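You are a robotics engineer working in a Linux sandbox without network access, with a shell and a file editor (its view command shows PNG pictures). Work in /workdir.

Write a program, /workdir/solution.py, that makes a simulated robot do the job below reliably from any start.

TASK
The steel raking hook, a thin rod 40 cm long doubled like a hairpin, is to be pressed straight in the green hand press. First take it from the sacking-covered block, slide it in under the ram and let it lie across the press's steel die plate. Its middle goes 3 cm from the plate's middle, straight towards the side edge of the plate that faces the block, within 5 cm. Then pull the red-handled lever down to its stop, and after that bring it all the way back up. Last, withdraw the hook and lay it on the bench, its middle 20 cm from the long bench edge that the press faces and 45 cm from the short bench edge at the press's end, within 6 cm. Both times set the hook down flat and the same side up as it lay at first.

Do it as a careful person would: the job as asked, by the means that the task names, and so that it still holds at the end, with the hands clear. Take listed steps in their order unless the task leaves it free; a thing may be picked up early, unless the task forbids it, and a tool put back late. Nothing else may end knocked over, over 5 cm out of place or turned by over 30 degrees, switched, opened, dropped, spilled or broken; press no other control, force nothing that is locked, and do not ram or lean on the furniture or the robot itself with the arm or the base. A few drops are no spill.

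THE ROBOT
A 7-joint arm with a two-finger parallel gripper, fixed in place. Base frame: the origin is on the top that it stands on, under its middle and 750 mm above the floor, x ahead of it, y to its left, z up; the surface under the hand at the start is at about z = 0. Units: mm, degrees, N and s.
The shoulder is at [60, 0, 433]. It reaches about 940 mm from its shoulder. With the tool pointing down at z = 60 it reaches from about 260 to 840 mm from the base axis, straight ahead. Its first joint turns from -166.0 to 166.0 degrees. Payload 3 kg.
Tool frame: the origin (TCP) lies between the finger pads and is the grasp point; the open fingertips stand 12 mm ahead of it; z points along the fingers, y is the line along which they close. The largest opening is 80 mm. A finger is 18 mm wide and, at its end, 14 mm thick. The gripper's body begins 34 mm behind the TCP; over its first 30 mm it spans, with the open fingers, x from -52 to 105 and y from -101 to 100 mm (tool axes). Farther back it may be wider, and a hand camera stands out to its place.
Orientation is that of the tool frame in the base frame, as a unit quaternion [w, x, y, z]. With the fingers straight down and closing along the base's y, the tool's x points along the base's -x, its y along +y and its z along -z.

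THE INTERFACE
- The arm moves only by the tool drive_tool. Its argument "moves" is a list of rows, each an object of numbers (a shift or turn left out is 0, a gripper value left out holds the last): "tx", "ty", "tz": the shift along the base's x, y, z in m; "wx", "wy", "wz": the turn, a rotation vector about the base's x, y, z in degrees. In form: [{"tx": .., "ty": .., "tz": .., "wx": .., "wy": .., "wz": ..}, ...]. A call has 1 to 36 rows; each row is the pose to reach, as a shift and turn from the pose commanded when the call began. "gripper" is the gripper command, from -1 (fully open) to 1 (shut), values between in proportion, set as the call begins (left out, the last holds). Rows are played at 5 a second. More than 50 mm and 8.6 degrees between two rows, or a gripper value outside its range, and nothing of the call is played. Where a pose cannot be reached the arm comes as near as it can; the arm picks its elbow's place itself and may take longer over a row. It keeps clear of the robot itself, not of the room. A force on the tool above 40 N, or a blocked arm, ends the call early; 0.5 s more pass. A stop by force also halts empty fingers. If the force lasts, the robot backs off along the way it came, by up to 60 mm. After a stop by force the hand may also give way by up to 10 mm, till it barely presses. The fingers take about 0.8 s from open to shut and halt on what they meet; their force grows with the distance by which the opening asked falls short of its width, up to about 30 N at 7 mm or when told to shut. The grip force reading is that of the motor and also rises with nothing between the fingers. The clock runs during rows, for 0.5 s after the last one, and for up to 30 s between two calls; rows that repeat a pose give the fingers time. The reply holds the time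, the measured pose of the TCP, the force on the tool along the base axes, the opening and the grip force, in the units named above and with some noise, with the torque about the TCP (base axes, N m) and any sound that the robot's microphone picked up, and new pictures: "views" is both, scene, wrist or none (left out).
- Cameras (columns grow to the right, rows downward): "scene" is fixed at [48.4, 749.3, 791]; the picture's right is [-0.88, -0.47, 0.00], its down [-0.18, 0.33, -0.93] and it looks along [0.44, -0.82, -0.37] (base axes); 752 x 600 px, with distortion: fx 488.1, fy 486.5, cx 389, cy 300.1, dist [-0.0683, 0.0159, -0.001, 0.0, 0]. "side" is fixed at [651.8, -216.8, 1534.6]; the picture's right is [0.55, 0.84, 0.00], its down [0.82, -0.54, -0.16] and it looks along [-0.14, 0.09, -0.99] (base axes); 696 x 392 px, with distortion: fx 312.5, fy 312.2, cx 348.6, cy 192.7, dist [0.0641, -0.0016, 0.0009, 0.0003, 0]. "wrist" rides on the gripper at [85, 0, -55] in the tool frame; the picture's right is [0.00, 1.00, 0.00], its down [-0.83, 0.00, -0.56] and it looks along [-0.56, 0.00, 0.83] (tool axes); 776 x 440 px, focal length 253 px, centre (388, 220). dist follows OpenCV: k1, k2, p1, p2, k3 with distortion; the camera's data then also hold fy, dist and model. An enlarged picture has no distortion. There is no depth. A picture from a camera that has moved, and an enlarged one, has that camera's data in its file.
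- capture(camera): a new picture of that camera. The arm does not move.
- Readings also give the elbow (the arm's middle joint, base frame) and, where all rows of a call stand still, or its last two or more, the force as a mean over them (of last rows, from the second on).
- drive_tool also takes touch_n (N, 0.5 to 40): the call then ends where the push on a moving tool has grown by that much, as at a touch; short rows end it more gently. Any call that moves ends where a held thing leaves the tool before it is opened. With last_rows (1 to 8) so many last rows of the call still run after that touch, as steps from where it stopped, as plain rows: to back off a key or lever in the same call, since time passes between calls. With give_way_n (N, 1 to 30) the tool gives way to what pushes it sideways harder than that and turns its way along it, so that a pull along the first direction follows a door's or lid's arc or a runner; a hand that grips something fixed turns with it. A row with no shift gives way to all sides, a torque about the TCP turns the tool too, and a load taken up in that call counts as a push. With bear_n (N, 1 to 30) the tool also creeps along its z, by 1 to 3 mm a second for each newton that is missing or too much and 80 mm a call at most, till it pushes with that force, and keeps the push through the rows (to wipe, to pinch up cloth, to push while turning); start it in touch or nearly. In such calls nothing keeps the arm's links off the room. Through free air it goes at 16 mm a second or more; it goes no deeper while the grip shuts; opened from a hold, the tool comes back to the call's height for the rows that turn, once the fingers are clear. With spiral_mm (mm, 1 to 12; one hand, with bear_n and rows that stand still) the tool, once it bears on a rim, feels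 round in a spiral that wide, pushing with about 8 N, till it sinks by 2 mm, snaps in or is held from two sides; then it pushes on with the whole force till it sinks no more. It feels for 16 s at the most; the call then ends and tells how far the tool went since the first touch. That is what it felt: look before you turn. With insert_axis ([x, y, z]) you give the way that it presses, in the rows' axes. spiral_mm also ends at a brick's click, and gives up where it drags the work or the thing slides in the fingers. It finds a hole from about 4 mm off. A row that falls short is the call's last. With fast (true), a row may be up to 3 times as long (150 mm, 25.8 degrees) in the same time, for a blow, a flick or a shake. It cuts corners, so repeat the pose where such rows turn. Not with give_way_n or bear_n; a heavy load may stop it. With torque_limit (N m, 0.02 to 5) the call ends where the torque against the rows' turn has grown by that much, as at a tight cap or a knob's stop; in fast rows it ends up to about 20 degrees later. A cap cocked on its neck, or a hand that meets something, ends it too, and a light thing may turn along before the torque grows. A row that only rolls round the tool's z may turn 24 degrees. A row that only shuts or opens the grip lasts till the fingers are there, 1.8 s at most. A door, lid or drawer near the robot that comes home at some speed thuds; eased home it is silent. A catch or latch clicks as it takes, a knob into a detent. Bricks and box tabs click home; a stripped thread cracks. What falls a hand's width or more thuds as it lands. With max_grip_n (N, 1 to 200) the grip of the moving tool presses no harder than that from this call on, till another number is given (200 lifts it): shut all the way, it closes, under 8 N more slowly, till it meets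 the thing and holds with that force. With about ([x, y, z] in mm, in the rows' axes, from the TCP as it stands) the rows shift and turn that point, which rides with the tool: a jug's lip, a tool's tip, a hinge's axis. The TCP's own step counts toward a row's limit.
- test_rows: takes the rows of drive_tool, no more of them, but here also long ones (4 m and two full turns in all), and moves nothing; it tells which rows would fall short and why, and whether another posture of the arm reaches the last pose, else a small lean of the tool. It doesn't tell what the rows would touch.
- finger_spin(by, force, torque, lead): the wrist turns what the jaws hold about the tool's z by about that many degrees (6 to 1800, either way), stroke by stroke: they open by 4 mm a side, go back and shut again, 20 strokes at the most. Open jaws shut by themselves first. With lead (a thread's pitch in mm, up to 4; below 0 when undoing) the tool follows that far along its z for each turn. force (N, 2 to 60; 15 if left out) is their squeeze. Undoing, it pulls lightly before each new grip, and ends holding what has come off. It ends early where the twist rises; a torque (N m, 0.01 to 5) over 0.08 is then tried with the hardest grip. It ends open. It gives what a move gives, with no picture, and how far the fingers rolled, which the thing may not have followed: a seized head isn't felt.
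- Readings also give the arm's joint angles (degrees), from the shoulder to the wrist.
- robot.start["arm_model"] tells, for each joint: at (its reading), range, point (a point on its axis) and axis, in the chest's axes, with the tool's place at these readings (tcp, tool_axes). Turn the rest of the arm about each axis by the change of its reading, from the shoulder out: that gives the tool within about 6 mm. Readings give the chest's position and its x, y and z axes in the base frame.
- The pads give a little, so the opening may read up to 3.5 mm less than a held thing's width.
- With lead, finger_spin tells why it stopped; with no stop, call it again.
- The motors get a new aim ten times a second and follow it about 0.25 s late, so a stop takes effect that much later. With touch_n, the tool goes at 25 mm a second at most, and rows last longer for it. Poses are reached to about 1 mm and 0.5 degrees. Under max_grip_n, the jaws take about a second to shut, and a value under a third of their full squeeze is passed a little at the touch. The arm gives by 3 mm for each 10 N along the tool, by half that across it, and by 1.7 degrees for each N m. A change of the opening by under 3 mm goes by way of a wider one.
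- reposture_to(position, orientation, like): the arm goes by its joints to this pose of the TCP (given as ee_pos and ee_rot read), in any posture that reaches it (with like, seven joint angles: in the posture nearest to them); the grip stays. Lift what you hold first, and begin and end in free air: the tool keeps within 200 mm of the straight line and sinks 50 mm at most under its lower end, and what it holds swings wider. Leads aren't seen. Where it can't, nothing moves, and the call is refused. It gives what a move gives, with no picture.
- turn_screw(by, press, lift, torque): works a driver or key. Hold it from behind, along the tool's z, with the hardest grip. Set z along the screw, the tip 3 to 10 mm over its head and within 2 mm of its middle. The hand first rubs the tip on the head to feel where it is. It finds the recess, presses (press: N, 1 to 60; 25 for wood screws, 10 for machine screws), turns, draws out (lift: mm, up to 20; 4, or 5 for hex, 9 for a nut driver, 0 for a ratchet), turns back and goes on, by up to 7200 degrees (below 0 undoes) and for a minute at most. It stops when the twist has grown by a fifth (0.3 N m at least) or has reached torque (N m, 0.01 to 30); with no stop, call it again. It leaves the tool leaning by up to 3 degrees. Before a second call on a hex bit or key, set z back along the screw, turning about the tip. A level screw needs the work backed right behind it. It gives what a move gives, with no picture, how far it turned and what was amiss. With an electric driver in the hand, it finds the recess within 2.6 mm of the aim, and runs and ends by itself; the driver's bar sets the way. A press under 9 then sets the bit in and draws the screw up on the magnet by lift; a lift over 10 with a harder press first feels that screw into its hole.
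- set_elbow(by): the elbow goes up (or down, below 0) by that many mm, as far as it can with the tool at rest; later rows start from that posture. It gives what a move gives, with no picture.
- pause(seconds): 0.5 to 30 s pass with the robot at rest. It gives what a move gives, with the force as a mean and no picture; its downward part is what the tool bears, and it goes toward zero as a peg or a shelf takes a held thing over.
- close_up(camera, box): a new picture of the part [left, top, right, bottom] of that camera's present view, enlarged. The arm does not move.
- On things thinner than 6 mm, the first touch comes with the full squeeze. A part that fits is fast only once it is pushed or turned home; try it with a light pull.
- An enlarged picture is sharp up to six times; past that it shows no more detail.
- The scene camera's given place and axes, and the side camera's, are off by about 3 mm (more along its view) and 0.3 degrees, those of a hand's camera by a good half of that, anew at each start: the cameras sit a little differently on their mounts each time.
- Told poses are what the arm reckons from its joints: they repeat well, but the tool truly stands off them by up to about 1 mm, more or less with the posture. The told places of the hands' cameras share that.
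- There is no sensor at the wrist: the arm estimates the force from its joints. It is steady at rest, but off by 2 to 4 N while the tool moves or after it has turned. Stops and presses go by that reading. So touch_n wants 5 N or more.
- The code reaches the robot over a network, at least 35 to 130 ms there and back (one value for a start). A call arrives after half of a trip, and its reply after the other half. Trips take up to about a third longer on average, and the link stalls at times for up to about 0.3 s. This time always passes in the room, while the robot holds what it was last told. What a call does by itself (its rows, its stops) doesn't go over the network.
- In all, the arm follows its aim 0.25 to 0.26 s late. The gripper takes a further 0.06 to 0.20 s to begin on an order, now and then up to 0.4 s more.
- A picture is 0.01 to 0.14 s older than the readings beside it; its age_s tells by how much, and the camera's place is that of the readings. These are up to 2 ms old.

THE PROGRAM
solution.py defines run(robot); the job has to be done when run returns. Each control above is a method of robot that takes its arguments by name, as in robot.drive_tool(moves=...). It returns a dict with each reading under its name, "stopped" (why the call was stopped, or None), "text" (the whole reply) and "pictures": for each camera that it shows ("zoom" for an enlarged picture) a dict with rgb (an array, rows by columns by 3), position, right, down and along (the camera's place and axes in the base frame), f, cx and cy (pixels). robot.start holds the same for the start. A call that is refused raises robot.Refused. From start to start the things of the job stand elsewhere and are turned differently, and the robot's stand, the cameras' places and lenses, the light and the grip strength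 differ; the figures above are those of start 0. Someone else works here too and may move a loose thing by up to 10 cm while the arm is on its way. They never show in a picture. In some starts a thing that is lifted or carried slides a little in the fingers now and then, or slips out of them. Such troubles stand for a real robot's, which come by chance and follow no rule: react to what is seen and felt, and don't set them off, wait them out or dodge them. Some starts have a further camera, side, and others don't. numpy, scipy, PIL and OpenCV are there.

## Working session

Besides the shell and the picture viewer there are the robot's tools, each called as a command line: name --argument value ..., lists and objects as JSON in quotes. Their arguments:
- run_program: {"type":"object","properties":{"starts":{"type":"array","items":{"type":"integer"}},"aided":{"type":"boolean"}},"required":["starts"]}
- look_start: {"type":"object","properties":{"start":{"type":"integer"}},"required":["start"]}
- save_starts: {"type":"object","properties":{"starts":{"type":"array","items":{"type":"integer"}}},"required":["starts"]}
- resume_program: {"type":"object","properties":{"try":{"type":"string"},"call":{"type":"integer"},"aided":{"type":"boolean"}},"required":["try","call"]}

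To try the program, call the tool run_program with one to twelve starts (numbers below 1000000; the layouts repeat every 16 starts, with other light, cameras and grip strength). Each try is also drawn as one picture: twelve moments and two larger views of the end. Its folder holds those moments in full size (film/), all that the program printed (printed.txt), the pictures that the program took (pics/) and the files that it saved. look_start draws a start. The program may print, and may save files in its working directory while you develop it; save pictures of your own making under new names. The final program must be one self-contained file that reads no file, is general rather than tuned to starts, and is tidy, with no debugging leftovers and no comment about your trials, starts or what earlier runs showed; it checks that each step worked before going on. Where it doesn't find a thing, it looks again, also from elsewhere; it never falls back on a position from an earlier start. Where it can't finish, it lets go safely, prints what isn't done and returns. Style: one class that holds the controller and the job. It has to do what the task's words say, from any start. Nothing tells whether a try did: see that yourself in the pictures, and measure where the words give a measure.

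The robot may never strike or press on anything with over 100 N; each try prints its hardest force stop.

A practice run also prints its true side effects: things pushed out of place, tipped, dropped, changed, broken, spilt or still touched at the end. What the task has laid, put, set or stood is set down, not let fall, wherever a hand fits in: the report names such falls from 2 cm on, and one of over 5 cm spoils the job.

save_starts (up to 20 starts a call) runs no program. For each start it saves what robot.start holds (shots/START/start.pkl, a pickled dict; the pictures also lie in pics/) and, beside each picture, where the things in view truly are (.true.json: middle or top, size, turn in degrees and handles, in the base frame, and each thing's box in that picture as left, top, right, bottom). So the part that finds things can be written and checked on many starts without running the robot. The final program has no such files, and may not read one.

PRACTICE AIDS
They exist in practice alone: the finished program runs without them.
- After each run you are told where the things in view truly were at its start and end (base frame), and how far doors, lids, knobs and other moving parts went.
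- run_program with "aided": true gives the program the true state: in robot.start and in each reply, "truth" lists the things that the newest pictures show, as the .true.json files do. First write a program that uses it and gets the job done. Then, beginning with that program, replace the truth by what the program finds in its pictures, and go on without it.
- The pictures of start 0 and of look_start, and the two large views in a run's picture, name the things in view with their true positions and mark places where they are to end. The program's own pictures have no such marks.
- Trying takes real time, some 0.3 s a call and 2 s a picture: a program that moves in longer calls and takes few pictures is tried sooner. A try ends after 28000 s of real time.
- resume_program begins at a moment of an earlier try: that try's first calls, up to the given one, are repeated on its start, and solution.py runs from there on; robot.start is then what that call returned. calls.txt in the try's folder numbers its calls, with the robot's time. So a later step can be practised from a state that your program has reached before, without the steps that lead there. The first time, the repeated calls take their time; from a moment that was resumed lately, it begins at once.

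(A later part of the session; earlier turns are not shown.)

```bash
cd /workdir; cat src/50_find.py src/60_hook.py
```

```text
    # ------------------------------------------------------------ finding things

    @staticmethod
    def overhead(spot, height):
        """A tool pose within easy reach from which the hand camera looks down on a spot."""
        reach = np.clip(np.linalg.norm(spot[:2]) - 130, 330, 620)
        return hand((*(unit(spot[:2]) * reach), height), bearing(spot))

    def find_press(self):
        """Find the press by its colours, then measure its die plate from close by."""
        views = [self.prepare(picture) for picture in self.robot.start["pictures"].values()]
        guess, _ = self.press_guess(views)
        for swing in (0, 40, -40, 80, -80):
            views.append(self.look_from(self.overhead(apply(pose(yaw=swing), guess[:3, 3]), 740)))
            guess, score = self.press_guess(views)
            if score < 0.4:
                continue
            near = [self.look_from(guess @ hand((-270, -190, 390), 25))]
            press = self.vote_press(near, guess)
            near.append(self.look_from(press @ hand((-200, -160, 230), 35)))
            press = self.vote_press(near, press)
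            close = [self.zoom(near[-1], press[:3, 3], 2.2)]
            near.append(self.look_from(press @ hand((-240, 0, 230))))
            close.append(self.zoom(near[-1], press[:3, 3], 2.2))
            press, _ = self.fit_die(near, self.vote_press(near, press))
            press, match = self.fit_die(close, press)
            if match > 0.42:
                self.press = pose((*press[:2, 3], DIE_HEIGHT), angles(press)[0])
                return
            self.rise(600)
        raise RuntimeError("the press is nowhere to be seen")

    def find_bench_goal(self):
        """Measure the two bench edges at the press's end, and from them where the hook is to lie."""
        views = []
        for place, yaw in (((-220, -230, 400), -20), ((-40, -360, 330), -15),
                           ((-150, -400, 260), 0), ((-80, -220, 470), -30)):
            views.append(self.look_from(self.press @ hand(place, yaw)))
            if len(views) < 2:
                continue
            long_edge = self.bench_edge(views[-2:], -90, (-100, 300))
            short_edge = self.bench_edge(views[-2:], 0, (-440, -140))
            if long_edge and short_edge and abs(long_edge[0] @ short_edge[0]) < 0.05:
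                spot = np.linalg.solve([long_edge[0], short_edge[0]],
                                       [long_edge[1] - FROM_LONG_EDGE, short_edge[1] - FROM_SHORT_EDGE])
                self.bench_goal = self.press @ pose((*spot, ROD_RADIUS - DIE_HEIGHT))
                return
        raise RuntimeError("the bench's edges are not to be seen")

    def clears_press(self, tool, margin):
        """Whether the hand at this pose keeps a margin from the press."""
        body = [(x, y, z) for x in range(-52, 106, 26) for y in range(-100, 101, 25) for z in range(-34, -250, -20)]
        fingers = [(x, y, z) for x in (-9, 9) for y in (-45, -25, 25, 45) for z in (-15, 5)]
        points = apply(self.in_press(tool), body + fingers)[:, None]
        boxes = np.array([FOOT, DIE] + FRAME)
        return not ((points > boxes[:, 0] - margin) & (points < boxes[:, 1] + margin)).all(2).any()

    def off_press(self, tool, margin):
        """This tool pose, drawn back and up till the hand keeps a margin from the press."""
        while not self.clears_press(tool, margin):
            tool = pose(self.press[:3, :3] @ (-15, 0, 5)) @ tool
        return tool

    def view_point(self, hook, side):
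        """A tool pose above one side of a hook, clear of the press and the block."""
        stand = level(hook) @ hand((-115, 75 * side, 200), -14 * side)
        if not -100 < twist(stand) < 190:
            stand = level(hook) @ hand((115, 75 * side, 200), 180 + 14 * side)
        stand[:2, 3] *= np.clip(np.linalg.norm(stand[:2, 3]), 300, 780) / np.linalg.norm(stand[:2, 3])
        stand[2, 3] = max(stand[2, 3], self.block_height + 60)
        return self.off_press(stand, 40)

    def measure_hook(self, guess):
        """The pose of a hook near this one, from a look on either side of it; None if it is not there."""
        for _ in range(3):
            views, hooks = [], []
            for side in (1, -1):
                stand = self.view_point(guess, side)
                self.rise(stand[2, 3])
                views.append(self.look_from(stand))
                hook, match = self.spot_hook(self.seen_from(views[-1], guess), (0, 0), 140, (-30, 30))
                if match < 0.55:
                    return None
                hooks.append(guess @ hook)
                guess = hooks[-1]
            hook, match = self.merge_hook(views, hooks)
            if match > 0.55:
                self.hook_views = views
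                return hook
        return None

    def search_hook(self):
        """Look for the hook from high up: round its last place or beside the press, then all round."""
        first = apply(self.press, (-500, 100, 0)) if self.hook is None else self.hook[:3, 3]
        spots = [apply(pose(yaw=yaw), (reach, 0, 0)) for reach in (460, 740) for yaw in range(-75, 76, 30)]
        for spot in [first] + sorted(spots, key=lambda other: np.linalg.norm(other - first)):
            self.rise(540)
            self.travel(self.overhead(spot, 560))
            self.lean_elbow(0)
            wide = self.look()
            guess, match = self.spot_hook(wide, spot, 250, (ROD_RADIUS, 250))
            if match < 0.65:
                guess, match = self.spot_hook(self.zoom(wide, (*spot[:2], 100), 1.6), spot, 250, (ROD_RADIUS, 250))
            hook = self.measure_hook(guess) if match > 0.55 else None
            if hook is not None:
                return hook
        raise RuntimeError("the hook is nowhere to be seen")

    def find_hook(self):
        hook = None if self.hook is None else self.measure_hook(self.hook)
        self.hook = self.search_hook() if hook is None else hook

    def find_block_corner(self):
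        """See the block's front edge, then feel for the side that faces the press, clear of the hook."""
        front = self.block_front()
        hook = self.in_press(self.hook)
        legs = apply(hook, [(along, 0, 0) for along in range(-40, 200, 20)])[:, 1]
        y = next(y for y in front + np.arange(40, 1000, 20) if np.abs(legs - y).min() > 55)
        probe = self.press @ hand((-270, y, hook[2, 3] - 2))
        self.travel(raised(probe, 50), gripper=1)
        self.lean_elbow(ELBOW_ASIDE)
        self.move(probe, touch_n=10)
        face = self.feel_along(self.press[:3, :3] @ (hook[0, 3] + 270, 0, 0), back=8)
        self.move(raised(self.tool, 60))
        self.block_corner = np.array([apply(inverse(self.press), face)[0] - FINGER_WIDTH / 2, front])

    # ------------------------------------------------------------ handling the hook

    def resting(self, x, y=0.0, yaw=0.0, share=1.0):
        """The hook on the die plate with its middle at x.

        Too far out to balance there, it slopes from the plate's edge down to the bench;
        share is the part of that slope that it has.
        """
        edge = DIE[0][0]
        slope = np.degrees(np.arcsin(DIE_HEIGHT / (edge - x - LOOP[0][0]))) if x + BALANCE < edge else 0.0
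        return self.press @ pose((edge, y, 0), yaw, -slope * share) @ pose((x - edge, 0, ROD_RADIUS))

    def place_on_die(self):
        """The arguments of resting that fit the hook, or None if it does not rest between the stops."""
        hook = self.in_press(self.hook)
        along = (DIE[0][0] - hook[0, 3]) / max(hook[0, 0], 0.5)
        place = (DIE[0][0] - along, apply(hook, (along, 0, 0))[1], angles(hook)[0])
        if not (-120 < along < 150 and abs(place[1]) < 14 and abs(place[2]) < 7):
            return None
        shift, spin = np.linalg.norm(change(self.resting(*place), self.hook), axis=1)
        return place if shift < 15 and spin < 9 else None

    def check_grip(self):
        if not 25 < self.gap < 42 or self.state["grip_force"] < 5:
            raise RuntimeError("the fingers do not hold both legs of the hook")

    def shut_on(self, grip):
        """Shut the fingers, which stand at this pose of the hook's frame."""
        self.hook = self.tool @ inverse(grip)
        self.set_fingers(0)
        self.check_grip()
        self.held = inverse(grip)

    def take(self, along):
        """Come down on the hook and shut the fingers on both its legs at this place."""
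        place = self.place_on_die()
        hook = self.hook if place is None else self.resting(*place)
        grip = hand((along, 0, TIP_GRIP if place is None else DEEP_GRIP))
        if not self.clears_press(hook @ grip, 3):
            raise RuntimeError("the press is in the way of the hand")
        above = raised(hook @ grip, max(70, self.block_height + 70 - hook[2, 3]))
        self.travel(self.off_press(above, 100), gripper=1 - OPENING / 40)
        self.lean_elbow(ELBOW_ASIDE)
        self.move(above, raised(hook @ grip, 120), step=20)
        self.move(raised(hook @ grip, 70), touch_n=15)
        seen, match = self.fit_hook([self.look()], self.hook, (1, 5, 4, 2, 0.5, 1))
        if match < 0.6 or np.linalg.norm(seen[:3, 3] - self.hook[:3, 3]) > 14:
            raise RuntimeError("the hook has moved")
        if place is None:
            hook = seen
        self.move(raised(hook @ grip, 20), touch_n=10)
        if place is None:
            self.feel_down((hook @ grip)[2, 3] - 7, 0.5 + (OPENING - 32) / 2 * abs(hook[2, 1]))
        else:
            self.move(hook @ grip, step=4, touch_n=10)
        self.shut_on(grip)

    def slide_to_ledge(self):
        """Slide the hook along the block's top till its middle is just inside the edge."""
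        if self.block_corner is None:
            self.find_block_corner()
        self.take(BALANCE)
        x, y = self.block_corner + LEDGE
        if self.hook[2, 2] < 0.999:
            along, _, z = self.in_press(self.hook)[:3, 3]
            self.carry(raised(self.hook, 10), self.press @ pose((min(along, x), y, z + 10)), step=10)
            self.feel_down(self.tool[2, 3] - 20, 0)
            self.hook = self.tool @ self.held
        ledge = self.press @ pose((x, y, self.hook[2, 3] - DIE_HEIGHT))
        self.carry(raised(self.hook, 1.3), raised(ledge, 1.3), step=12)
        self.release()

    def take_at_ledge(self):
        """Take the hook just beyond the block's edge, where the fingers get round it."""
        grip = level(self.hook) @ hand((2.5 + FINGER_WIDTH / 2 - LEDGE[0], 0, DEEP_GRIP - 2))
        self.move(raised(self.tool, 4), raised(grip, 13), step=10)
        self.move(grip, step=3, touch_n=8)
        self.shut_on(inverse(raised(self.hook, -2)) @ self.tool)

    def watch_held(self):
        """See how the hook now sits in the fingers; it tilts about the place where they pinch it."""
        view = self.look()
        pinch = pose((inverse(self.held)[0, 3], 0, 0))
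        for droop in (0, -4, 4, -8, 8, -12, 12, -16, -20, -24):
            start = self.hook @ pinch @ pose(pitch=droop) @ inverse(pinch)
            hook, match = self.fit_hook([view], start, (0.5, 3, 3, 2, 5, 2), (3.5, 2.5, 2, 2))
            if match > 0.75:
                self.hook = hook @ pose((0, 0, -(inverse(start @ pinch) @ hook @ pinch)[2, 3]))
                self.held = inverse(self.tool) @ self.hook
                return
        raise RuntimeError("the hook hangs askew in the fingers")

    def carry(self, *goals, step=25.0, **options):
        """Move the held hook through these poses of its own."""
        try:
            self.move(*[goal @ inverse(self.held) for goal in goals], step=step, turn=step / 5, **options)
        finally:
            self.hook = self.tool @ self.held
        self.check_grip()

    def set_down(self, goal):
        """Lower the held hook to this pose till it or the fingertips are felt to rest, and let go."""
        self.carry(raised(goal, 18), step=10)
        self.feel_down(self.tool[2, 3] - 20)
        self.hook = self.tool @ self.held
        if self.hook[2, 3] > goal[2, 3] + 15:
            raise RuntimeError("something is in the way under the hook")
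        self.release()

    def release(self):
        self.set_fingers(OPENING)
        self.held = None

    def within_grasp(self, hook, along, margin=4):
        return self.clears_press(hook @ hand((along, 0, TIP_GRIP)), margin)

    def pull_clear(self):
        """Draw a hook that lies too near the press for the hand back along its own length."""
        along = next((along for along in (-70, REAR, -130, -160) if self.within_grasp(self.hook, along)), REAR)
        self.take(along)
        goal = raised(self.hook, 2)
        while not self.within_grasp(goal, BALANCE, 20):
            goal = pose(-10 * level(goal)[:3, 0]) @ goal
        self.carry(goal, step=5, touch_n=15)
        self.release()

    def passing(self, y):
        """The held hook with its tips between the plate's stops and the ram, or by y in front of there."""
        goal = self.press @ pose((OUTSIDE, 0, OVER_STOPS), pitch=-6)
        while not self.clears_press(goal @ inverse(self.held), 10):
            goal = pose(-5 * self.press[:3, 0]) @ goal
        return pose(y * self.press[:3, 1]) @ goal

    def fetch(self):
        """Take the hook near its balance point and bring it to the front of the press."""
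        x, y, z = self.in_press(self.hook)[:3, 3]
        if x < -280 and z > DIE_HEIGHT:
            self.slide_to_ledge()
            self.take_at_ledge()
        else:
            self.take(BALANCE)
        if x > -280 and y < 100 and z < OVER_STOPS:
            heading = angles(self.in_press(self.hook))[0]
            self.carry(self.press @ pose((min(x, OUTSIDE), y, OVER_STOPS), heading, -6), step=8)
            self.watch_held()
            self.carry(self.passing(y), self.passing(FORECOURT), step=20)
            return
        self.carry(raised(self.hook, 30), step=12)
        self.watch_held()
        height = max(self.hook[2, 3], self.block_height + 30)
        self.carry(raised(level(self.hook), height - self.hook[2, 3]))
        over = self.press @ pose((-310, FORECOURT, height - DIE_HEIGHT))
        self.carry(between(self.hook, over, 0.5), over)
        self.watch_held()
        self.carry(self.passing(FORECOURT))

    def rest_on_die(self):
        """Bring the hook's tips in under the ram and rest it on the plate's edge, to change the grip."""
        self.watch_held()
        self.carry(self.passing(FORECOURT), self.passing(0), step=20)
        self.watch_held()
        self.set_down(self.resting(self.in_press(self.passing(0))[0, 3]))

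    def slide_in(self):
        """Hold the hook near its loop, lift that end level and slide it to its place."""
        x, y, yaw = self.place_on_die()
        self.take(min(REAR, REAR - DIE_OFFSET - x))
        self.carry(self.resting(x, y / 2, yaw / 2, 0.5), raised(self.resting(x, share=0), 1), step=8)
        self.carry(raised(self.resting(-DIE_OFFSET), 0.5), step=5, touch_n=12)
        self.release()

    def slide_out(self):
        """Hold the hook near its loop, draw it out from under the ram and lower that end to the bench."""
        self.take(min(REAR, REAR - DIE_OFFSET - self.place_on_die()[0]))
        self.carry(raised(self.resting(OUTSIDE, share=0), 1), step=5, touch_n=12)
        self.carry(self.resting(OUTSIDE, share=0.5), self.resting(OUTSIDE), step=6)
        self.release()

    def lay_on_bench(self):
        goal = self.bench_goal
        self.carry(raised(goal, self.hook[2, 3] - goal[2, 3]), raised(goal, 45))
        self.watch_held()
        self.set_down(goal)
```

```bash
cd /workdir; cat src/70_lever.py src/80_job.py; cat dev/mk.sh; cat dev/trace.py
```

```text
    # ------------------------------------------------------------ working the lever

    def lever_grip(self, turn):
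        """The tool's pose on the red handle, from the side, with the lever pulled by this angle."""
        lever = self.press @ pose(PIVOT, roll=turn - LEVER_LEAN)
        return lever @ pose((0, 0, HANDLE[0] + 22), 180, -90) @ pose(pitch=8)

    def lever_stand(self):
        """The tool's pose beside the press from which it sees the lever's whole way."""
        return raised(self.lever_grip(0) @ pose((0, 0, -330)), 80)

    def lever_turn(self):
        """By how much the lever is pulled, if the hand is on its handle."""
        _, y, z = self.in_press(self.tool)[:3, 3] - PIVOT
        return LEVER_LEAN - np.degrees(np.arctan2(y, z))

    def see_lever(self):
        """By how much the hand camera shows the lever to be pulled."""
        view = self.look()
        turns = np.arange(-10.0, 100)
        radii = np.linspace(HANDLE[0] + 15, HANDLE[1] - 15, 9)
        points = apply(self.press, [self.lever_point(radii, turn) for turn in turns])
        red = np.nan_to_num(sample(self.colours(view), view, points))[..., 1].mean(1)
        if red.max() < 0.3:
            raise RuntimeError("the lever's handle is not to be seen")
        return max(0.0, turns[red > 0.6 * red.max()].mean())

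    def swing_lever(self, direction, force):
        """Turn the held lever down (1) or up (-1), slowly near its stops, till it goes no further."""
        ladder = np.r_[-3:4:0.4, 4:78:2.5, 78:92:0.4][::direction]
        for _ in range(4):
            start = self.lever_turn()
            turns = ladder[(ladder - start) * direction > 0]
            self.drive(*[self.lever_grip(turn) for turn in turns], step=20, touch_n=force)
            if self.gap < 20:
                raise RuntimeError("the handle has slipped from the fingers")
            if abs(self.lever_turn() - start) < 1.5:
                break
        return self.lever_turn()

    def work_lever(self):
        """Pull the lever down to its stop and bring it back up."""
        self.travel(self.press @ hand((-340, 0, 260)), gripper=-1)
        self.rise(620)
        self.way_back = (self.tool, self.state["joint angles"])
        wrist_on_its_side = [bearing(self.lever_grip(0)[:, 3]) + 35, 0, -10, 100, -110, 50, -70]
        self.reposture(self.lever_stand(), wrist_on_its_side)
        grip = self.lever_grip(self.see_lever())
        self.move(grip @ pose((0, 0, -90)))
        self.move(grip, step=15)
        self.set_fingers(0, force=15)
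        if not 24 < self.gap < 36:
            raise RuntimeError("the fingers do not hold the handle")
        lowest = self.swing_lever(1, 26)
        self.swing_lever(-1, 18)
        self.leave_lever()
        left_at = self.see_lever()
        self.turn_hand_down()
        if lowest < 75:
            raise RuntimeError("the lever does not go down to its stop")
        if left_at > 3:
            raise RuntimeError("the lever does not stay up")
        print(f"lever pulled by {lowest:.0f} degrees and brought back up")

    def leave_lever(self):
        self.set_fingers(80)
        if self.in_press(self.tool)[0, 3] > PIVOT[0] - 80:
            self.move(self.tool @ pose((0, 0, -90)), step=20)
        self.move(self.lever_stand())

    def turn_hand_down(self):
        self.reposture(*self.way_back)
        self.way_back = None

    # ------------------------------------------------------------ the job

    def die_miss(self):
        """How far the hook lies from its place across the die plate."""
        place = self.place_on_die()
        return np.inf if place is None else np.hypot(place[0] + DIE_OFFSET, place[1])

    def load_press(self):
        """Get the hook to its place on the die plate, from wherever it is seen to lie."""
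        for _ in range(7):
            self.find_hook()
            self.block_height = max(self.block_height, self.hook[2, 3])
            if self.die_miss() < 18:
                print(f"hook lies across the die plate, {self.die_miss():.0f} mm from its place")
                return
            if self.place_on_die() is not None:
                self.slide_in()
            elif not self.within_grasp(self.hook, BALANCE):
                self.pull_clear()
            else:
                self.fetch()
                self.rest_on_die()
        raise RuntimeError("the hook does not stay on the die plate")

    def press_hook(self):
        """Work the lever, and see that the hook still lies under the ram."""
        self.work_lever()
        self.find_hook()
        if self.die_miss() > 35:
            self.load_press()
            raise RuntimeError("the hook had left its place under the ram")

    def unload_press(self):
        """Get the hook to its place on the bench, from wherever it is seen to lie."""
        for _ in range(7):
            self.find_hook()
            miss = np.linalg.norm(self.hook[:3, 3] - self.bench_goal[:3, 3])
            if miss < 25 and self.hook[2, 2] > 0.99:
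                print(f"hook lies on the bench, {miss:.0f} mm from its place")
                return
            place = self.place_on_die()
            if place is not None and place[0] > OUTSIDE + 12:
                self.slide_out()
            elif not self.within_grasp(self.hook, BALANCE):
                self.pull_clear()
            else:
                self.fetch()
                self.lay_on_bench()
        raise RuntimeError("the hook does not stay at its place on the bench")

    def let_go(self):
        """After a mishap: bring up the lever or set down the hook, and lift the open hand clear."""
        if self.way_back is not None:
            if 20 < self.gap < 40:
                self.swing_lever(-1, 18)
            self.leave_lever()
            self.turn_hand_down()
        elif self.held is not None and self.gap > 2:
            self.feel_down(5)
        self.release()
        self.rise(self.block_height + 80)

    def works(self, step):
        try:
            step()
        except (RuntimeError, self.robot.Refused) as trouble:
            print(f"{step.__name__}: {trouble}")
            return False
        return True

    def attempt(self, step, tries):
        """Run a step till it works, letting go after each mishap; tells whether it did."""
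        for _ in range(tries):
            if self.works(step):
                return True
            if not any(self.works(self.let_go) for _ in range(3)):
                break
        return False

    def run(self):
        steps = [(self.find_press, 2, "find the press"),
                 (self.find_bench_goal, 2, "find the bench's edges"),
                 (self.load_press, 7, "lay the hook across the die plate"),
                 (self.press_hook, 3, "pull the lever down and bring it back up"),
                 (self.unload_press, 7, "lay the hook on the bench")]
        while steps and self.attempt(*steps[0][:2]):
            steps.pop(0)
        print("not done: " + "; ".join(name for _, _, name in steps) if steps else "done")


def run(robot):
    HookPressing(robot).run()
cd /workdir; cat src/*.py > solution.py; [ "$1" = final ] || cat dev/trace.py >> solution.py; python -c "import solution" && rm -rf __pycache__


# ---- dev trace
import pickle as _pk, functools as _ft
np.set_printoptions(suppress=True, precision=1, linewidth=200)
_T = {"n": 0, "truth": None, "log": None, "calls": 0}
def _six(f): return np.r_[f[:3, 3], angles(f)]
def _log(*a):
    if _T["log"] is None: _T["log"] = open("trace.txt", "w")
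    print(*a, file=_T["log"], flush=True)
class _Spy:
    def __init__(s, r): s._r = r
    def __getattr__(s, n):
        f = getattr(s._r, n)
        if n in ("start", "Refused"): return f
        def g(**k):
            r = f(**k); _T["calls"] += 1
            if r.get("truth") is not None and r.get("pictures"):
                _T["truth"] = next((t for t in r["truth"] if t["name"] == "raking hook"), None)
            if n in ("drive_tool", "reposture_to"):
                _log("   #%d" % _T["calls"], n[:5], r["t"], r["ee_pos"], "gap", r["finger_gap"], r["grip_force"], "F", r["force"], "el", round(r["elbow"][2]), np.round(r["joint angles"]).astype(int), (r["stopped"] or "")[:60], [l for l in r["text"].split("\n") if "sound" in l.lower() or "heard" in l.lower()] or "")
            return r
        return g
def _wrap(name):
    f = getattr(HookPressing, name)
    @_ft.wraps(f)
    def g(self, *a, **k):
        if name not in ("look", "zoom", "fit_die", "spot_hook", "merge_hook", "press_guess", "bench_edge", "see_lever"): _log(name)
        r = f(self, *a, **k)
        t = _T["truth"]; tt = None if t is None else (t["centre"], t["yaw"], t.get("tilt"))
        if name in ("look", "zoom"):
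            _T["n"] += 1
            _pk.dump(dict(pic={k: v for k, v in r.items() if k not in ("grey", "colour")}, truth=[t] if t else None, ee=(self.state["ee_pos"], self.state["ee_rot"]), gap=self.gap), open("v%02d.pkl" % _T["n"], "wb"))
            _log("   v%02d" % _T["n"], name)
        elif name in ("fit_die", "spot_hook", "merge_hook", "press_guess"):
            _log("  ", name, None if r[0] is None else _six(r[0]), round(r[1], 2), tt if "hook" in name else "")
        elif name == "watch_held":
            _log("   held", _six(hand((0, 0, 0)) @ self.held), "at", _six(self.hook), tt)
        elif name == "find_block_corner": _log("   corner", self.block_corner)
        elif name in ("bench_edge", "see_lever", "swing_lever"): _log("  ", name, r)
        elif name == "find_bench_goal": _log("   goal", _six(self.bench_goal))
        return r
    setattr(HookPressing, name, g)
for _n in "look zoom fit_die spot_hook merge_hook press_guess watch_held bench_edge see_lever swing_lever find_bench_goal find_hook find_block_corner block_front slide_to_ledge take_at_ledge take fetch rest_on_die slide_in slide_out pull_clear lay_on_bench let_go work_lever".split():
    if hasattr(HookPressing, _n): _wrap(_n)
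def run(robot):
    HookPressing(_Spy(robot)).run()
```

```bash
cd /workdir; cat src/20_see.py src/25_press.py src/30_hook.py; ls dev runs | head -80
```

```text
    # ------------------------------------------------------------ fitting models to pictures

    @staticmethod
    def prepare(picture, tool=None, gap=80.0):
        """Add a picture's log brightness, blanked where the own hand hides the view."""
        view = dict(picture)
        for key in ("position", "right", "down", "along"):
            view[key] = np.asarray(view[key], float)
        rgb = np.array(view["rgb"], np.float32)
        if tool is not None:
            hidden = np.zeros(rgb.shape[:2], np.uint8)
            parts = [((-30, 20), (-100, 100), (-45, -35))]
            for side in (-1, 1):
                inner = gap / 2 - 1
                parts.append(((-10, 10), (side * inner, side * (inner + 17)), (-14, 13)))
                parts.append(((-12, 12), (side * (inner + 3), side * (inner + 30)), (-40, -10)))
            for xs, ys, zs in parts:
                corners = apply(tool, [(x, y, z) for x in xs for y in ys for z in zs])
                pixels = np.round(project(view, corners)).astype(np.int32)
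                cv2.fillConvexPoly(hidden, cv2.convexHull(pixels), 1)
            rgb[hidden > 0] = np.nan
        view["colour"] = np.log(rgb + 12)
        view["grey"] = np.log(rgb.mean(2) + 12)
        return view

    @staticmethod
    def seen_from(view, frame):
        """The same view with its camera given in another frame."""
        axes = {key: view[key] @ frame[:3, :3] for key in ("right", "down", "along")}
        return {**view, **axes, "position": apply(inverse(frame), view["position"])}

    @staticmethod
    def profiles(image, view, pieces, offsets):
        """Mean profile across each piece as this view shows it, and the direction across."""
        middles = pieces.mean(1)
        across = unit(np.cross(pieces[:, 1] - pieces[:, 0], middles - view["position"]))
        share = np.linspace(0.04, 0.96, 12)[None, :, None]
        line = pieces[:, :1] * (1 - share) + pieces[:, 1:] * share
        points = line[:, :, None] + across[:, None, None] * offsets[:, None]
        return sample(image, view, points).mean(1), across

    @staticmethod
    def peaks(offsets, response, spread):
        """Place and height of each row's peak, near ones preferred."""
        best = np.argmax(response * np.exp(-0.5 * (offsets / spread) ** 2), 1)
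        height = response[np.arange(len(best)), best]
        near = np.abs(offsets - offsets[best][:, None]) < 2.1
        weight = np.maximum(response - 0.7 * height[:, None], 0) * near + 1e-9 * near
        return (weight * offsets).sum(1) / weight.sum(1), height

    @staticmethod
    def settle(start, current, marks, freedom, scale):
        """The pose that brings model points to their measured places, held loosely to the start."""
        points, across, goal, weights = (np.concatenate(column) for column in zip(*marks))
        freedom = np.asarray(freedom, float)
        for _ in range(6):
            miss = goal - (apply(current, points) * across).sum(1)
            local = across @ current[:3, :3]
            slopes = np.c_[local, np.radians(np.cross(points, local))[:, ::-1]]
            trust = weights ** 2 / (scale ** 2 + miss ** 2)
            gone = inverse(start) @ current
            step = np.linalg.solve(slopes.T * trust @ slopes + np.diag(freedom ** -2.0),
                                   slopes.T @ (trust * miss) - np.r_[gone[:3, 3], angles(gone)] / freedom ** 2)
            current = current @ pose(step[:3], *step[3:])
        return current

    # ------------------------------------------------------------ seeing the press and the bench

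    @staticmethod
    def colours(view):
        """How much each pixel is like the press's green and like the handle's red, 0 to 1."""
        rgb = cv2.blur(np.asarray(view["rgb"], np.float32), (3, 3))
        cast = np.median((rgb + 8) / (rgb.mean(2, keepdims=True) + 8), axis=(0, 1))
        red, green, blue = np.moveaxis(rgb / cast + 4, 2, 0)
        paint = (np.clip((green / red - 1.12) / 0.12, 0, 1)
                 * np.clip((0.27 - np.abs(blue / green - 0.97)) / 0.08, 0, 1))
        handle = np.clip((red / np.maximum(green, blue) - 1.3) / 0.3, 0, 1)
        return np.dstack([paint, handle]).astype(np.float32)

    @staticmethod
    def lever_point(radius, turn):
        """A point on the lever, in the press frame, with the lever pulled by this angle."""
        lean = np.radians(LEVER_LEAN - turn)
        return PIVOT + np.multiply.outer(radius, [0.0, np.sin(lean), np.cos(lean)])

    def press_guess(self, views, near=None):
        """The pose at which the press's colours fit all views best, and its score up to 1."""
        body = [(x, y, z) for x in (-28, 28) for y in (135, 195) for z in (10, 100, 190, 280)]
        body += [(x, y, z) for x in (-28, 28) for y in (-35, 40) for z in (200, 280)]
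        foot = [(x, y, -30) for x in (-100, 100) for y in (-45, 10, 70, 130, 180)]
        foot += [(x, -86, -30) for x in (-60, 0, 60)]
        bare = [(x, y, -55) for x in (-130, 130) for y in (-70, 0, 70, 140, 210)]
        bare += [(x, -116, -55) for x in (-80, 0, 80)] + [(x, y, 0) for x in (-68, 68) for y in (-48, 48)]
        handle = self.lever_point(np.linspace(HANDLE[0] + 10, HANDLE[1] - 10, 5), 0)
        groups = [(body, (0.4, 0)), (foot, (0.35, 0)), (bare, (-0.3, 0)), (handle, (0, 0.25))]
        points = np.concatenate([group for group, _ in groups])
        weights = np.concatenate([np.tile(w, (len(group), 1)) / len(group) for group, w in groups])
        masks = [self.colours(view) for view in views]

        def best_of(spots, yaws):
            scores = np.zeros((len(yaws), len(spots)))
            for row, yaw in zip(scores, yaws):
                cloud = spots[:, None] + apply(pose(yaw=yaw), points)
                for mask, view in zip(masks, views):
                    row += (np.nan_to_num(sample(mask, view, cloud), nan=0.3) * weights).sum((1, 2))
            i, j = np.unravel_index(scores.argmax(), scores.shape)
            return pose(spots[j], yaws[i]), scores[i, j] / len(views)

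        if near is None:
            spots = grid(np.arange(-300, 1200, 30), np.arange(-1100, 1101, 30), DIE_HEIGHT).reshape(-1, 3)
            near, _ = best_of(spots[np.linalg.norm(spots, axis=1) < 1200], np.arange(0, 360, 12))
        for step, turn in ((10, 4), (3, 1)):
            marks = np.arange(-5, 6)
            spots = near[:3, 3] + grid(marks * step, marks * step, 0).reshape(-1, 3)
            near, score = best_of(spots, angles(near)[0] + marks * turn)
        return near, score

    @staticmethod
    def edge_pieces(boxes):
        """The edges of these boxes as pieces of at most about 30 mm."""
        pieces = []
        for box in np.array(boxes, float):
            for corner in np.ndindex(2, 2, 2):
                start = box[corner, range(3)]
                for axis in np.flatnonzero(np.equal(corner, 0)):
                    edge = np.eye(3)[axis] * (box[1] - box[0])
                    line = np.linspace(start, start + edge, int(edge[axis] / 30 + 0.75) + 1)
                    pieces += list(zip(line[:-1], line[1:]))
        return np.array(pieces)

    @staticmethod
    def hidden_by_press(points, eye):
        """Which points of the press frame the press itself hides from an eye."""
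        boxes = np.array([FOOT, DIE] + STOPS + FRAME, float) + [[0.5], [-0.5]]
        times = (boxes - points[:, None, None]) / (eye - points + 1e-9)[:, None, None]
        enter, leave = times.min(2).max(2), times.max(2).min(2)
        return ((enter < leave) & (leave > 0) & (enter < 1)).any(1)

    def edge_responses(self, view, press, pieces, offsets):
        """The pieces in sight, and how much the picture shows an edge beside each."""
        middles = pieces.mean(1)
        profile, across = self.profiles(view["colour"], view, apply(press, pieces), offsets)
        seen = ~np.isnan(profile[:, np.abs(offsets) < 3]).any((1, 2))
        seen &= ~self.hidden_by_press(middles, apply(inverse(press), view["position"]))
        slope = np.nan_to_num(cv2.GaussianBlur(np.gradient(profile, axis=1), (3, 1), 0))
        response = np.abs(slope.mean(2)) + 3 * slope.std(2)
        return middles[seen], across[seen], response[seen]

    def vote_press(self, views, start):
        """The pose within 40 mm and 8 degrees at which most edges of foot and die plate show."""
        offsets = np.arange(-70, 70.1, 0.5)
        steps = np.arange(-40, 40.1, 2.0)
        changes = np.array([(x, y, turn) for x in steps for y in steps for turn in range(-8, 9)])
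        votes = np.zeros(len(changes))
        pieces = self.edge_pieces([FOOT, DIE])
        for view in views:
            for middle, across, response in zip(*self.edge_responses(view, start, pieces, offsets)):
                local = across @ start[:3, :3]
                shifts = changes @ [local[0], local[1], np.radians(np.cross(middle, local)[2])]
                votes += np.interp(shifts, offsets, np.convolve(np.tanh(response / 0.08), np.hanning(9), "same"))
        x, y, turn = changes[votes.argmax()]
        return start @ pose((x, y, 0), turn)

    def fit_die(self, views, start, freedom=(10, 10, 3, 3, 0.01, 0.01)):
        """Refine the press's pose on the die plate's edges; also gives the share of them that fits."""
        offsets = np.arange(-12, 12.1, 0.5)
        pieces = self.edge_pieces([DIE] + STOPS)
        press = start
        for spread in (3, 2, 1.5, 1.2):
            marks, fitting = [], []
            for view in views:
                middles, across, response = self.edge_responses(view, press, pieces, offsets)
                shift, height = self.peaks(offsets, response, spread)
                goal = (apply(press, middles) * across).sum(1) + shift
                marks.append((middles, across, goal, np.clip(height / 0.08, 0, 1)))
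                fitting += list((np.abs(shift) < 1.5) & (height > 0.025))
            press = self.settle(start, press, marks, freedom, 0.35 * spread)
        return press, sum(fitting) / max(len(fitting), 20)

    def bench_edge(self, views, outward, span):
        """The bench's edge in a direction from the press, as (normal, distance) in the press frame.

        The bench top ends where its grain stops lying at the same place in two views;
        the edge is the clearest straight line near there. None if the views do not show it.
        """
        distances = np.arange(260.0, 900, 2.0)
        along = np.arange(*span, 2.0)
        outside = pose((0, 0, -DIE_HEIGHT), outward)
        plans = [sample(view["grey"], view, apply(self.press @ outside, grid(distances, along, 0))) for view in views]
        a, b = (np.tanh(50 * np.nan_to_num(cv2.GaussianBlur(plan, (9, 9), 1.8) - cv2.GaussianBlur(plan, (17, 17), 5)))
                for plan in plans)
        alike = (a * b).mean(0) / np.sqrt((a * a).mean(0) * (b * b).mean(0) + 1e-4)
        end = np.cumsum(alike - 0.45).argmax()
        if not 20 < end < len(distances) - 20 or np.isnan(np.array(plans)[:, :, end + 20]).mean() > 0.3:
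            return None
        offsets = np.arange(-46.0, 36, 2.0)
        best, edge = 0.03, None
        for turn in np.arange(-12, 12.1, 0.5):
            frame = outside @ pose((distances[end], along.mean(), 0), turn)
            plan = apply(self.press @ frame, grid(offsets, along - along.mean(), 0))
            steps = []
            for view in views:
                strip = sample(view["colour"], view, plan)
                step = np.median(cv2.blur(np.nan_to_num(strip[:, 6:] - strip[:, :-6]), (1, 9)), 0)
                steps.append(np.linalg.norm(step, axis=1) + 3 * step.std(1))
            step = np.convolve(np.mean(steps, 0), np.ones(5) / 5, "same")
            if step.max() > best:
                best, edge = step.max(), (frame[:2, 0], frame[:2, 0] @ frame[:2, 3] + offsets[step.argmax() + 3])
        return edge

    def block_front(self):
        """The y, in the press frame, of the block's front edge: a step in colour at one place in both views.

        Where they show none, the hook lies well inside.
        """
        x, y, z = self.in_press(self.hook)[:3, 3]
        ys = y + np.arange(-260, 60, 2.0)
        plan = apply(self.press, grid(x + np.arange(-100, 40, 2.0), ys, z - ROD_RADIUS))
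        steps = []
        for view in self.hook_views:
            strip = np.ma.masked_invalid(sample(view["colour"], view, plan))
            profile = median_filter(np.ma.median(strip, 1).filled(np.nan), (9, 1), mode="nearest")
            step = np.nan_to_num(profile[6:] - profile[:-6])
            steps.append(np.abs(step.mean(1)) + 3 * step.std(1))
        step = np.convolve(np.min(steps, 0), np.ones(5) / 5, "same")
        return ys[step.argmax() + 3] if step.max() > 0.22 else y - LEDGE[1]

    # ------------------------------------------------------------ seeing the hook

    @staticmethod
    def hook_pieces():
        """The hook's centre line as short straight pieces; the last five are the loop."""
        along, half = np.array(LEG).T
        marks = np.linspace(along[0], along[-1], 16)
        leg = np.c_[marks, np.interp(marks, along, half), 0 * marks]
        bend = np.c_[LOOP, np.zeros(len(LOOP))]
        mirror = (1, -1, 1)
        lines = [leg * mirror, leg, np.r_[bend[::-1] * mirror, bend]]
        return np.concatenate([np.stack([line[:-1], line[1:]], 1) for line in lines])

    def hook_guesses(self, view, centre, reach, heights, count=5):
        """Level poses at which thin ridges in the picture line up as a hairpin."""
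        eye = view["position"]
        drops = eye[2] - np.asarray(heights, float)
        drop = np.sqrt(drops.max() * drops.min())
        pixel = max(1.0, 0.85 * drop / view["f"])
        marks = np.arange(-reach - 230, reach + 230, pixel)
        plan = sample(view["grey"], view, grid(centre[0] + marks, centre[1] + marks, eye[2] - drop))
        unseen = cv2.dilate(np.isnan(plan).astype(np.uint8), np.ones((7, 7), np.uint8)) > 0
        plan = np.nan_to_num(plan, nan=4.0)
        x, y = np.meshgrid(np.arange(-12.0, 13), np.arange(-12.0, 13))
        ridges = []
        for turn in np.radians(np.arange(0, 180, 15)):
            along, across = x * np.cos(turn) + y * np.sin(turn), y * np.cos(turn) - x * np.sin(turn)
            bell = np.exp(-along ** 2 / 40 - across ** 2 / 2.6)
            kernel = bell * (across ** 2 - (bell * across ** 2).sum() / bell.sum())
            ridges.append(np.abs(cv2.filter2D(plan, -1, kernel)))
        ridges = np.array(ridges)
        clutter = cv2.blur(ridges.mean(0), (15, 15)) + 0.05
        ridges = np.clip(1.7 * (ridges / clutter - 1.2), 0, 7) * ~unseen
        maps = [cv2.dilate(np.round(r).astype(np.uint8), np.ones((3, 3), np.uint8))[::2, ::2] for r in ridges]
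        cell, size = 2 * pixel, maps[0].shape[0]
        pieces = self.hook_pieces()
        middles, steps = pieces.mean(1), pieces[:, 1] - pieces[:, 0]
        bearings = np.degrees(np.arctan2(steps[:, 1], steps[:, 0]))
        levels = np.geomspace(drops.min(), drops.max(), int(np.log(drops.max() / drops.min()) / 0.07) + 2)
        rim = int(200 * drop / drops.min() / cell) + 1
        maps = [np.pad(m, rim) for m in maps]
        found = []
        for yaw in np.arange(-180, 180, 1.5):
            turned = apply(pose(yaw=yaw), middles)
            channels = np.round((bearings + yaw) / 15).astype(int) % 12
            for level in levels:
                shifts = rim + np.round(turned[:, :2] * drop / level / cell).astype(int)
                total = np.zeros((size, size), np.uint8)
                for channel, (i, j) in zip(channels, shifts):
                    total += maps[channel][j:j + size, i:i + size]
                _, score, _, (i, j) = cv2.minMaxLoc(total)
                spot = np.array([centre[0] + marks[2 * i], centre[1] + marks[2 * j], eye[2] - drop])
                found.append((score, yaw, spot, eye + (spot - eye) * level / drop))
        guesses = []
        for score, yaw, spot, middle in sorted(found, key=lambda item: -item[0]):
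            if all(abs(wrap(yaw - y)) > 4 or np.linalg.norm(spot - s) > 25 for y, s, _ in guesses):
                guesses.append((yaw, spot, middle))
                if len(guesses) == count:
                    break
        return [pose(middle, yaw) for yaw, _, middle in guesses]

    def rod_responses(self, view, pieces):
        """How much like a round rod the picture looks beside each piece, and which pieces can be seen."""
        offsets = np.arange(-15, 15.1, 0.5)
        profile, across = self.profiles(view["grey"], view, pieces, offsets)
        seen = np.nan_to_num(profile[:, np.abs(offsets) < 4.1].mean(1), nan=GLARE) < GLARE
        slope = np.nan_to_num(cv2.GaussianBlur(np.gradient(profile, axis=1), (3, 1), 0))
        window = np.clip(5.0 - np.abs(np.arange(-4.5, 4.6, 0.5)), 0, 2)[None] / 2
        rising = cv2.filter2D(np.maximum(slope, 0), -1, window)
        falling = cv2.filter2D(np.maximum(-slope, 0), -1, window)
        response = np.sqrt(np.maximum(rising * falling, 0))
        return offsets[8:-8], response[:, 8:-8], across, seen

    def hook_marks(self, view, hook, spread):
        """Where one view shows the pieces of a hook that is about at this pose."""
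        pieces = self.hook_pieces()
        offsets, response, across, seen = self.rod_responses(view, apply(hook, pieces))
        shift, height = self.peaks(offsets, response, spread)
        shift[-5:], height[-5:] = self.peaks(offsets, response[-5:], 2 * spread)
        middles = pieces.mean(1)
        goal = (apply(hook, middles) * across).sum(1) + shift
        return middles[seen], across[seen], goal[seen], np.clip(height / 0.2, 0, 1)[seen]

    def fit_hook(self, views, start, freedom=(30, 30, 30, 8, 1, 2), spreads=(7, 5, 3.5, 2.5, 2)):
        """Refine a pose of the hook; also gives how well the worst view agrees."""
        hook = start
        for spread in spreads:
            marks = [self.hook_marks(view, hook, spread) for view in views]
            hook = self.settle(start, hook, marks, freedom, 0.3 * spread)
        return hook, min(self.hook_match(view, hook) for view in views)

    def spot_hook(self, view, centre, reach, heights):
        """The best hook in one view within reach of a centre, and how well it fits."""
        fits = [self.fit_hook([view], guess) for guess in self.hook_guesses(view, centre, reach, heights)]
        fits = [(hook, match) for hook, match in fits if heights[0] - 50 < hook[2, 3] < heights[1] + 50]
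        best = max((match for _, match in fits), default=0.0)
        return next((fit for fit in fits if fit[1] > best - 0.05), (None, 0.0))

    def merge_hook(self, views, hooks):
        """One pose in space from the poses that fit single views."""
        marks = [self.hook_marks(view, hook, 2.0) for view, hook in zip(views, hooks)]
        freedom = (30, 30, 50, 8, 10, 20)
        hook = hooks[-1]
        for scale in (10.0, 3.0, 1.0):
            hook = self.settle(hooks[-1], hook, marks, freedom, scale)
        return self.fit_hook(views, hook, freedom, (2.5, 2))

    def hook_match(self, view, hook):
        """Share of the hook's visible pieces that the view shows where the pose puts them."""
        offsets, response, _, seen = self.rod_responses(view, apply(hook, self.hook_pieces()))
        shift, height = self.peaks(offsets, response, 12.0)
        fits = (np.abs(shift) < 1.8) & (height > 0.06)
        close_by = np.linalg.norm(view["position"] - hook[:3, 3]) < 130
        return fits[seen].sum() / max(seen.sum(), 5 if close_by else 14)

dev:
base.py
clr.py
clr2.py
clr3.py
e1.py
e10.py
e11.py
e12.py
e13.py
e2.py
e3.py
e4.py
e5.py
e6.py
e7.py
e8.py
e9.py
g.py
kin.py
lib.py
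mk.sh
scan.py
trace.py
v.py
x_deep.py
x_shuttle.py
x_tip.py

runs:
002_start0
003_start0
004_start0
005_start0
006_start0
007_start1
007_start2
007_start3
007_start4
007_start5
007_start6
007_start7
007_start8
008_start0
009_start0
010_start0
011_start17
011_start18
011_start19
011_start20
011_start21
011_start22
011_start23
011_start24
012_start17
012_start20
013_start17
013_start20
014_start0
015_start24
015_start25
015_start26
015_start27
015_start28
015_start29
015_start30
015_start31
016_start24
016_start25
016_start26
016_start27
016_start28
016_start29
016_start30
017_start25
018_start25
019_start25
020_start27
021_start17
021_start25
```

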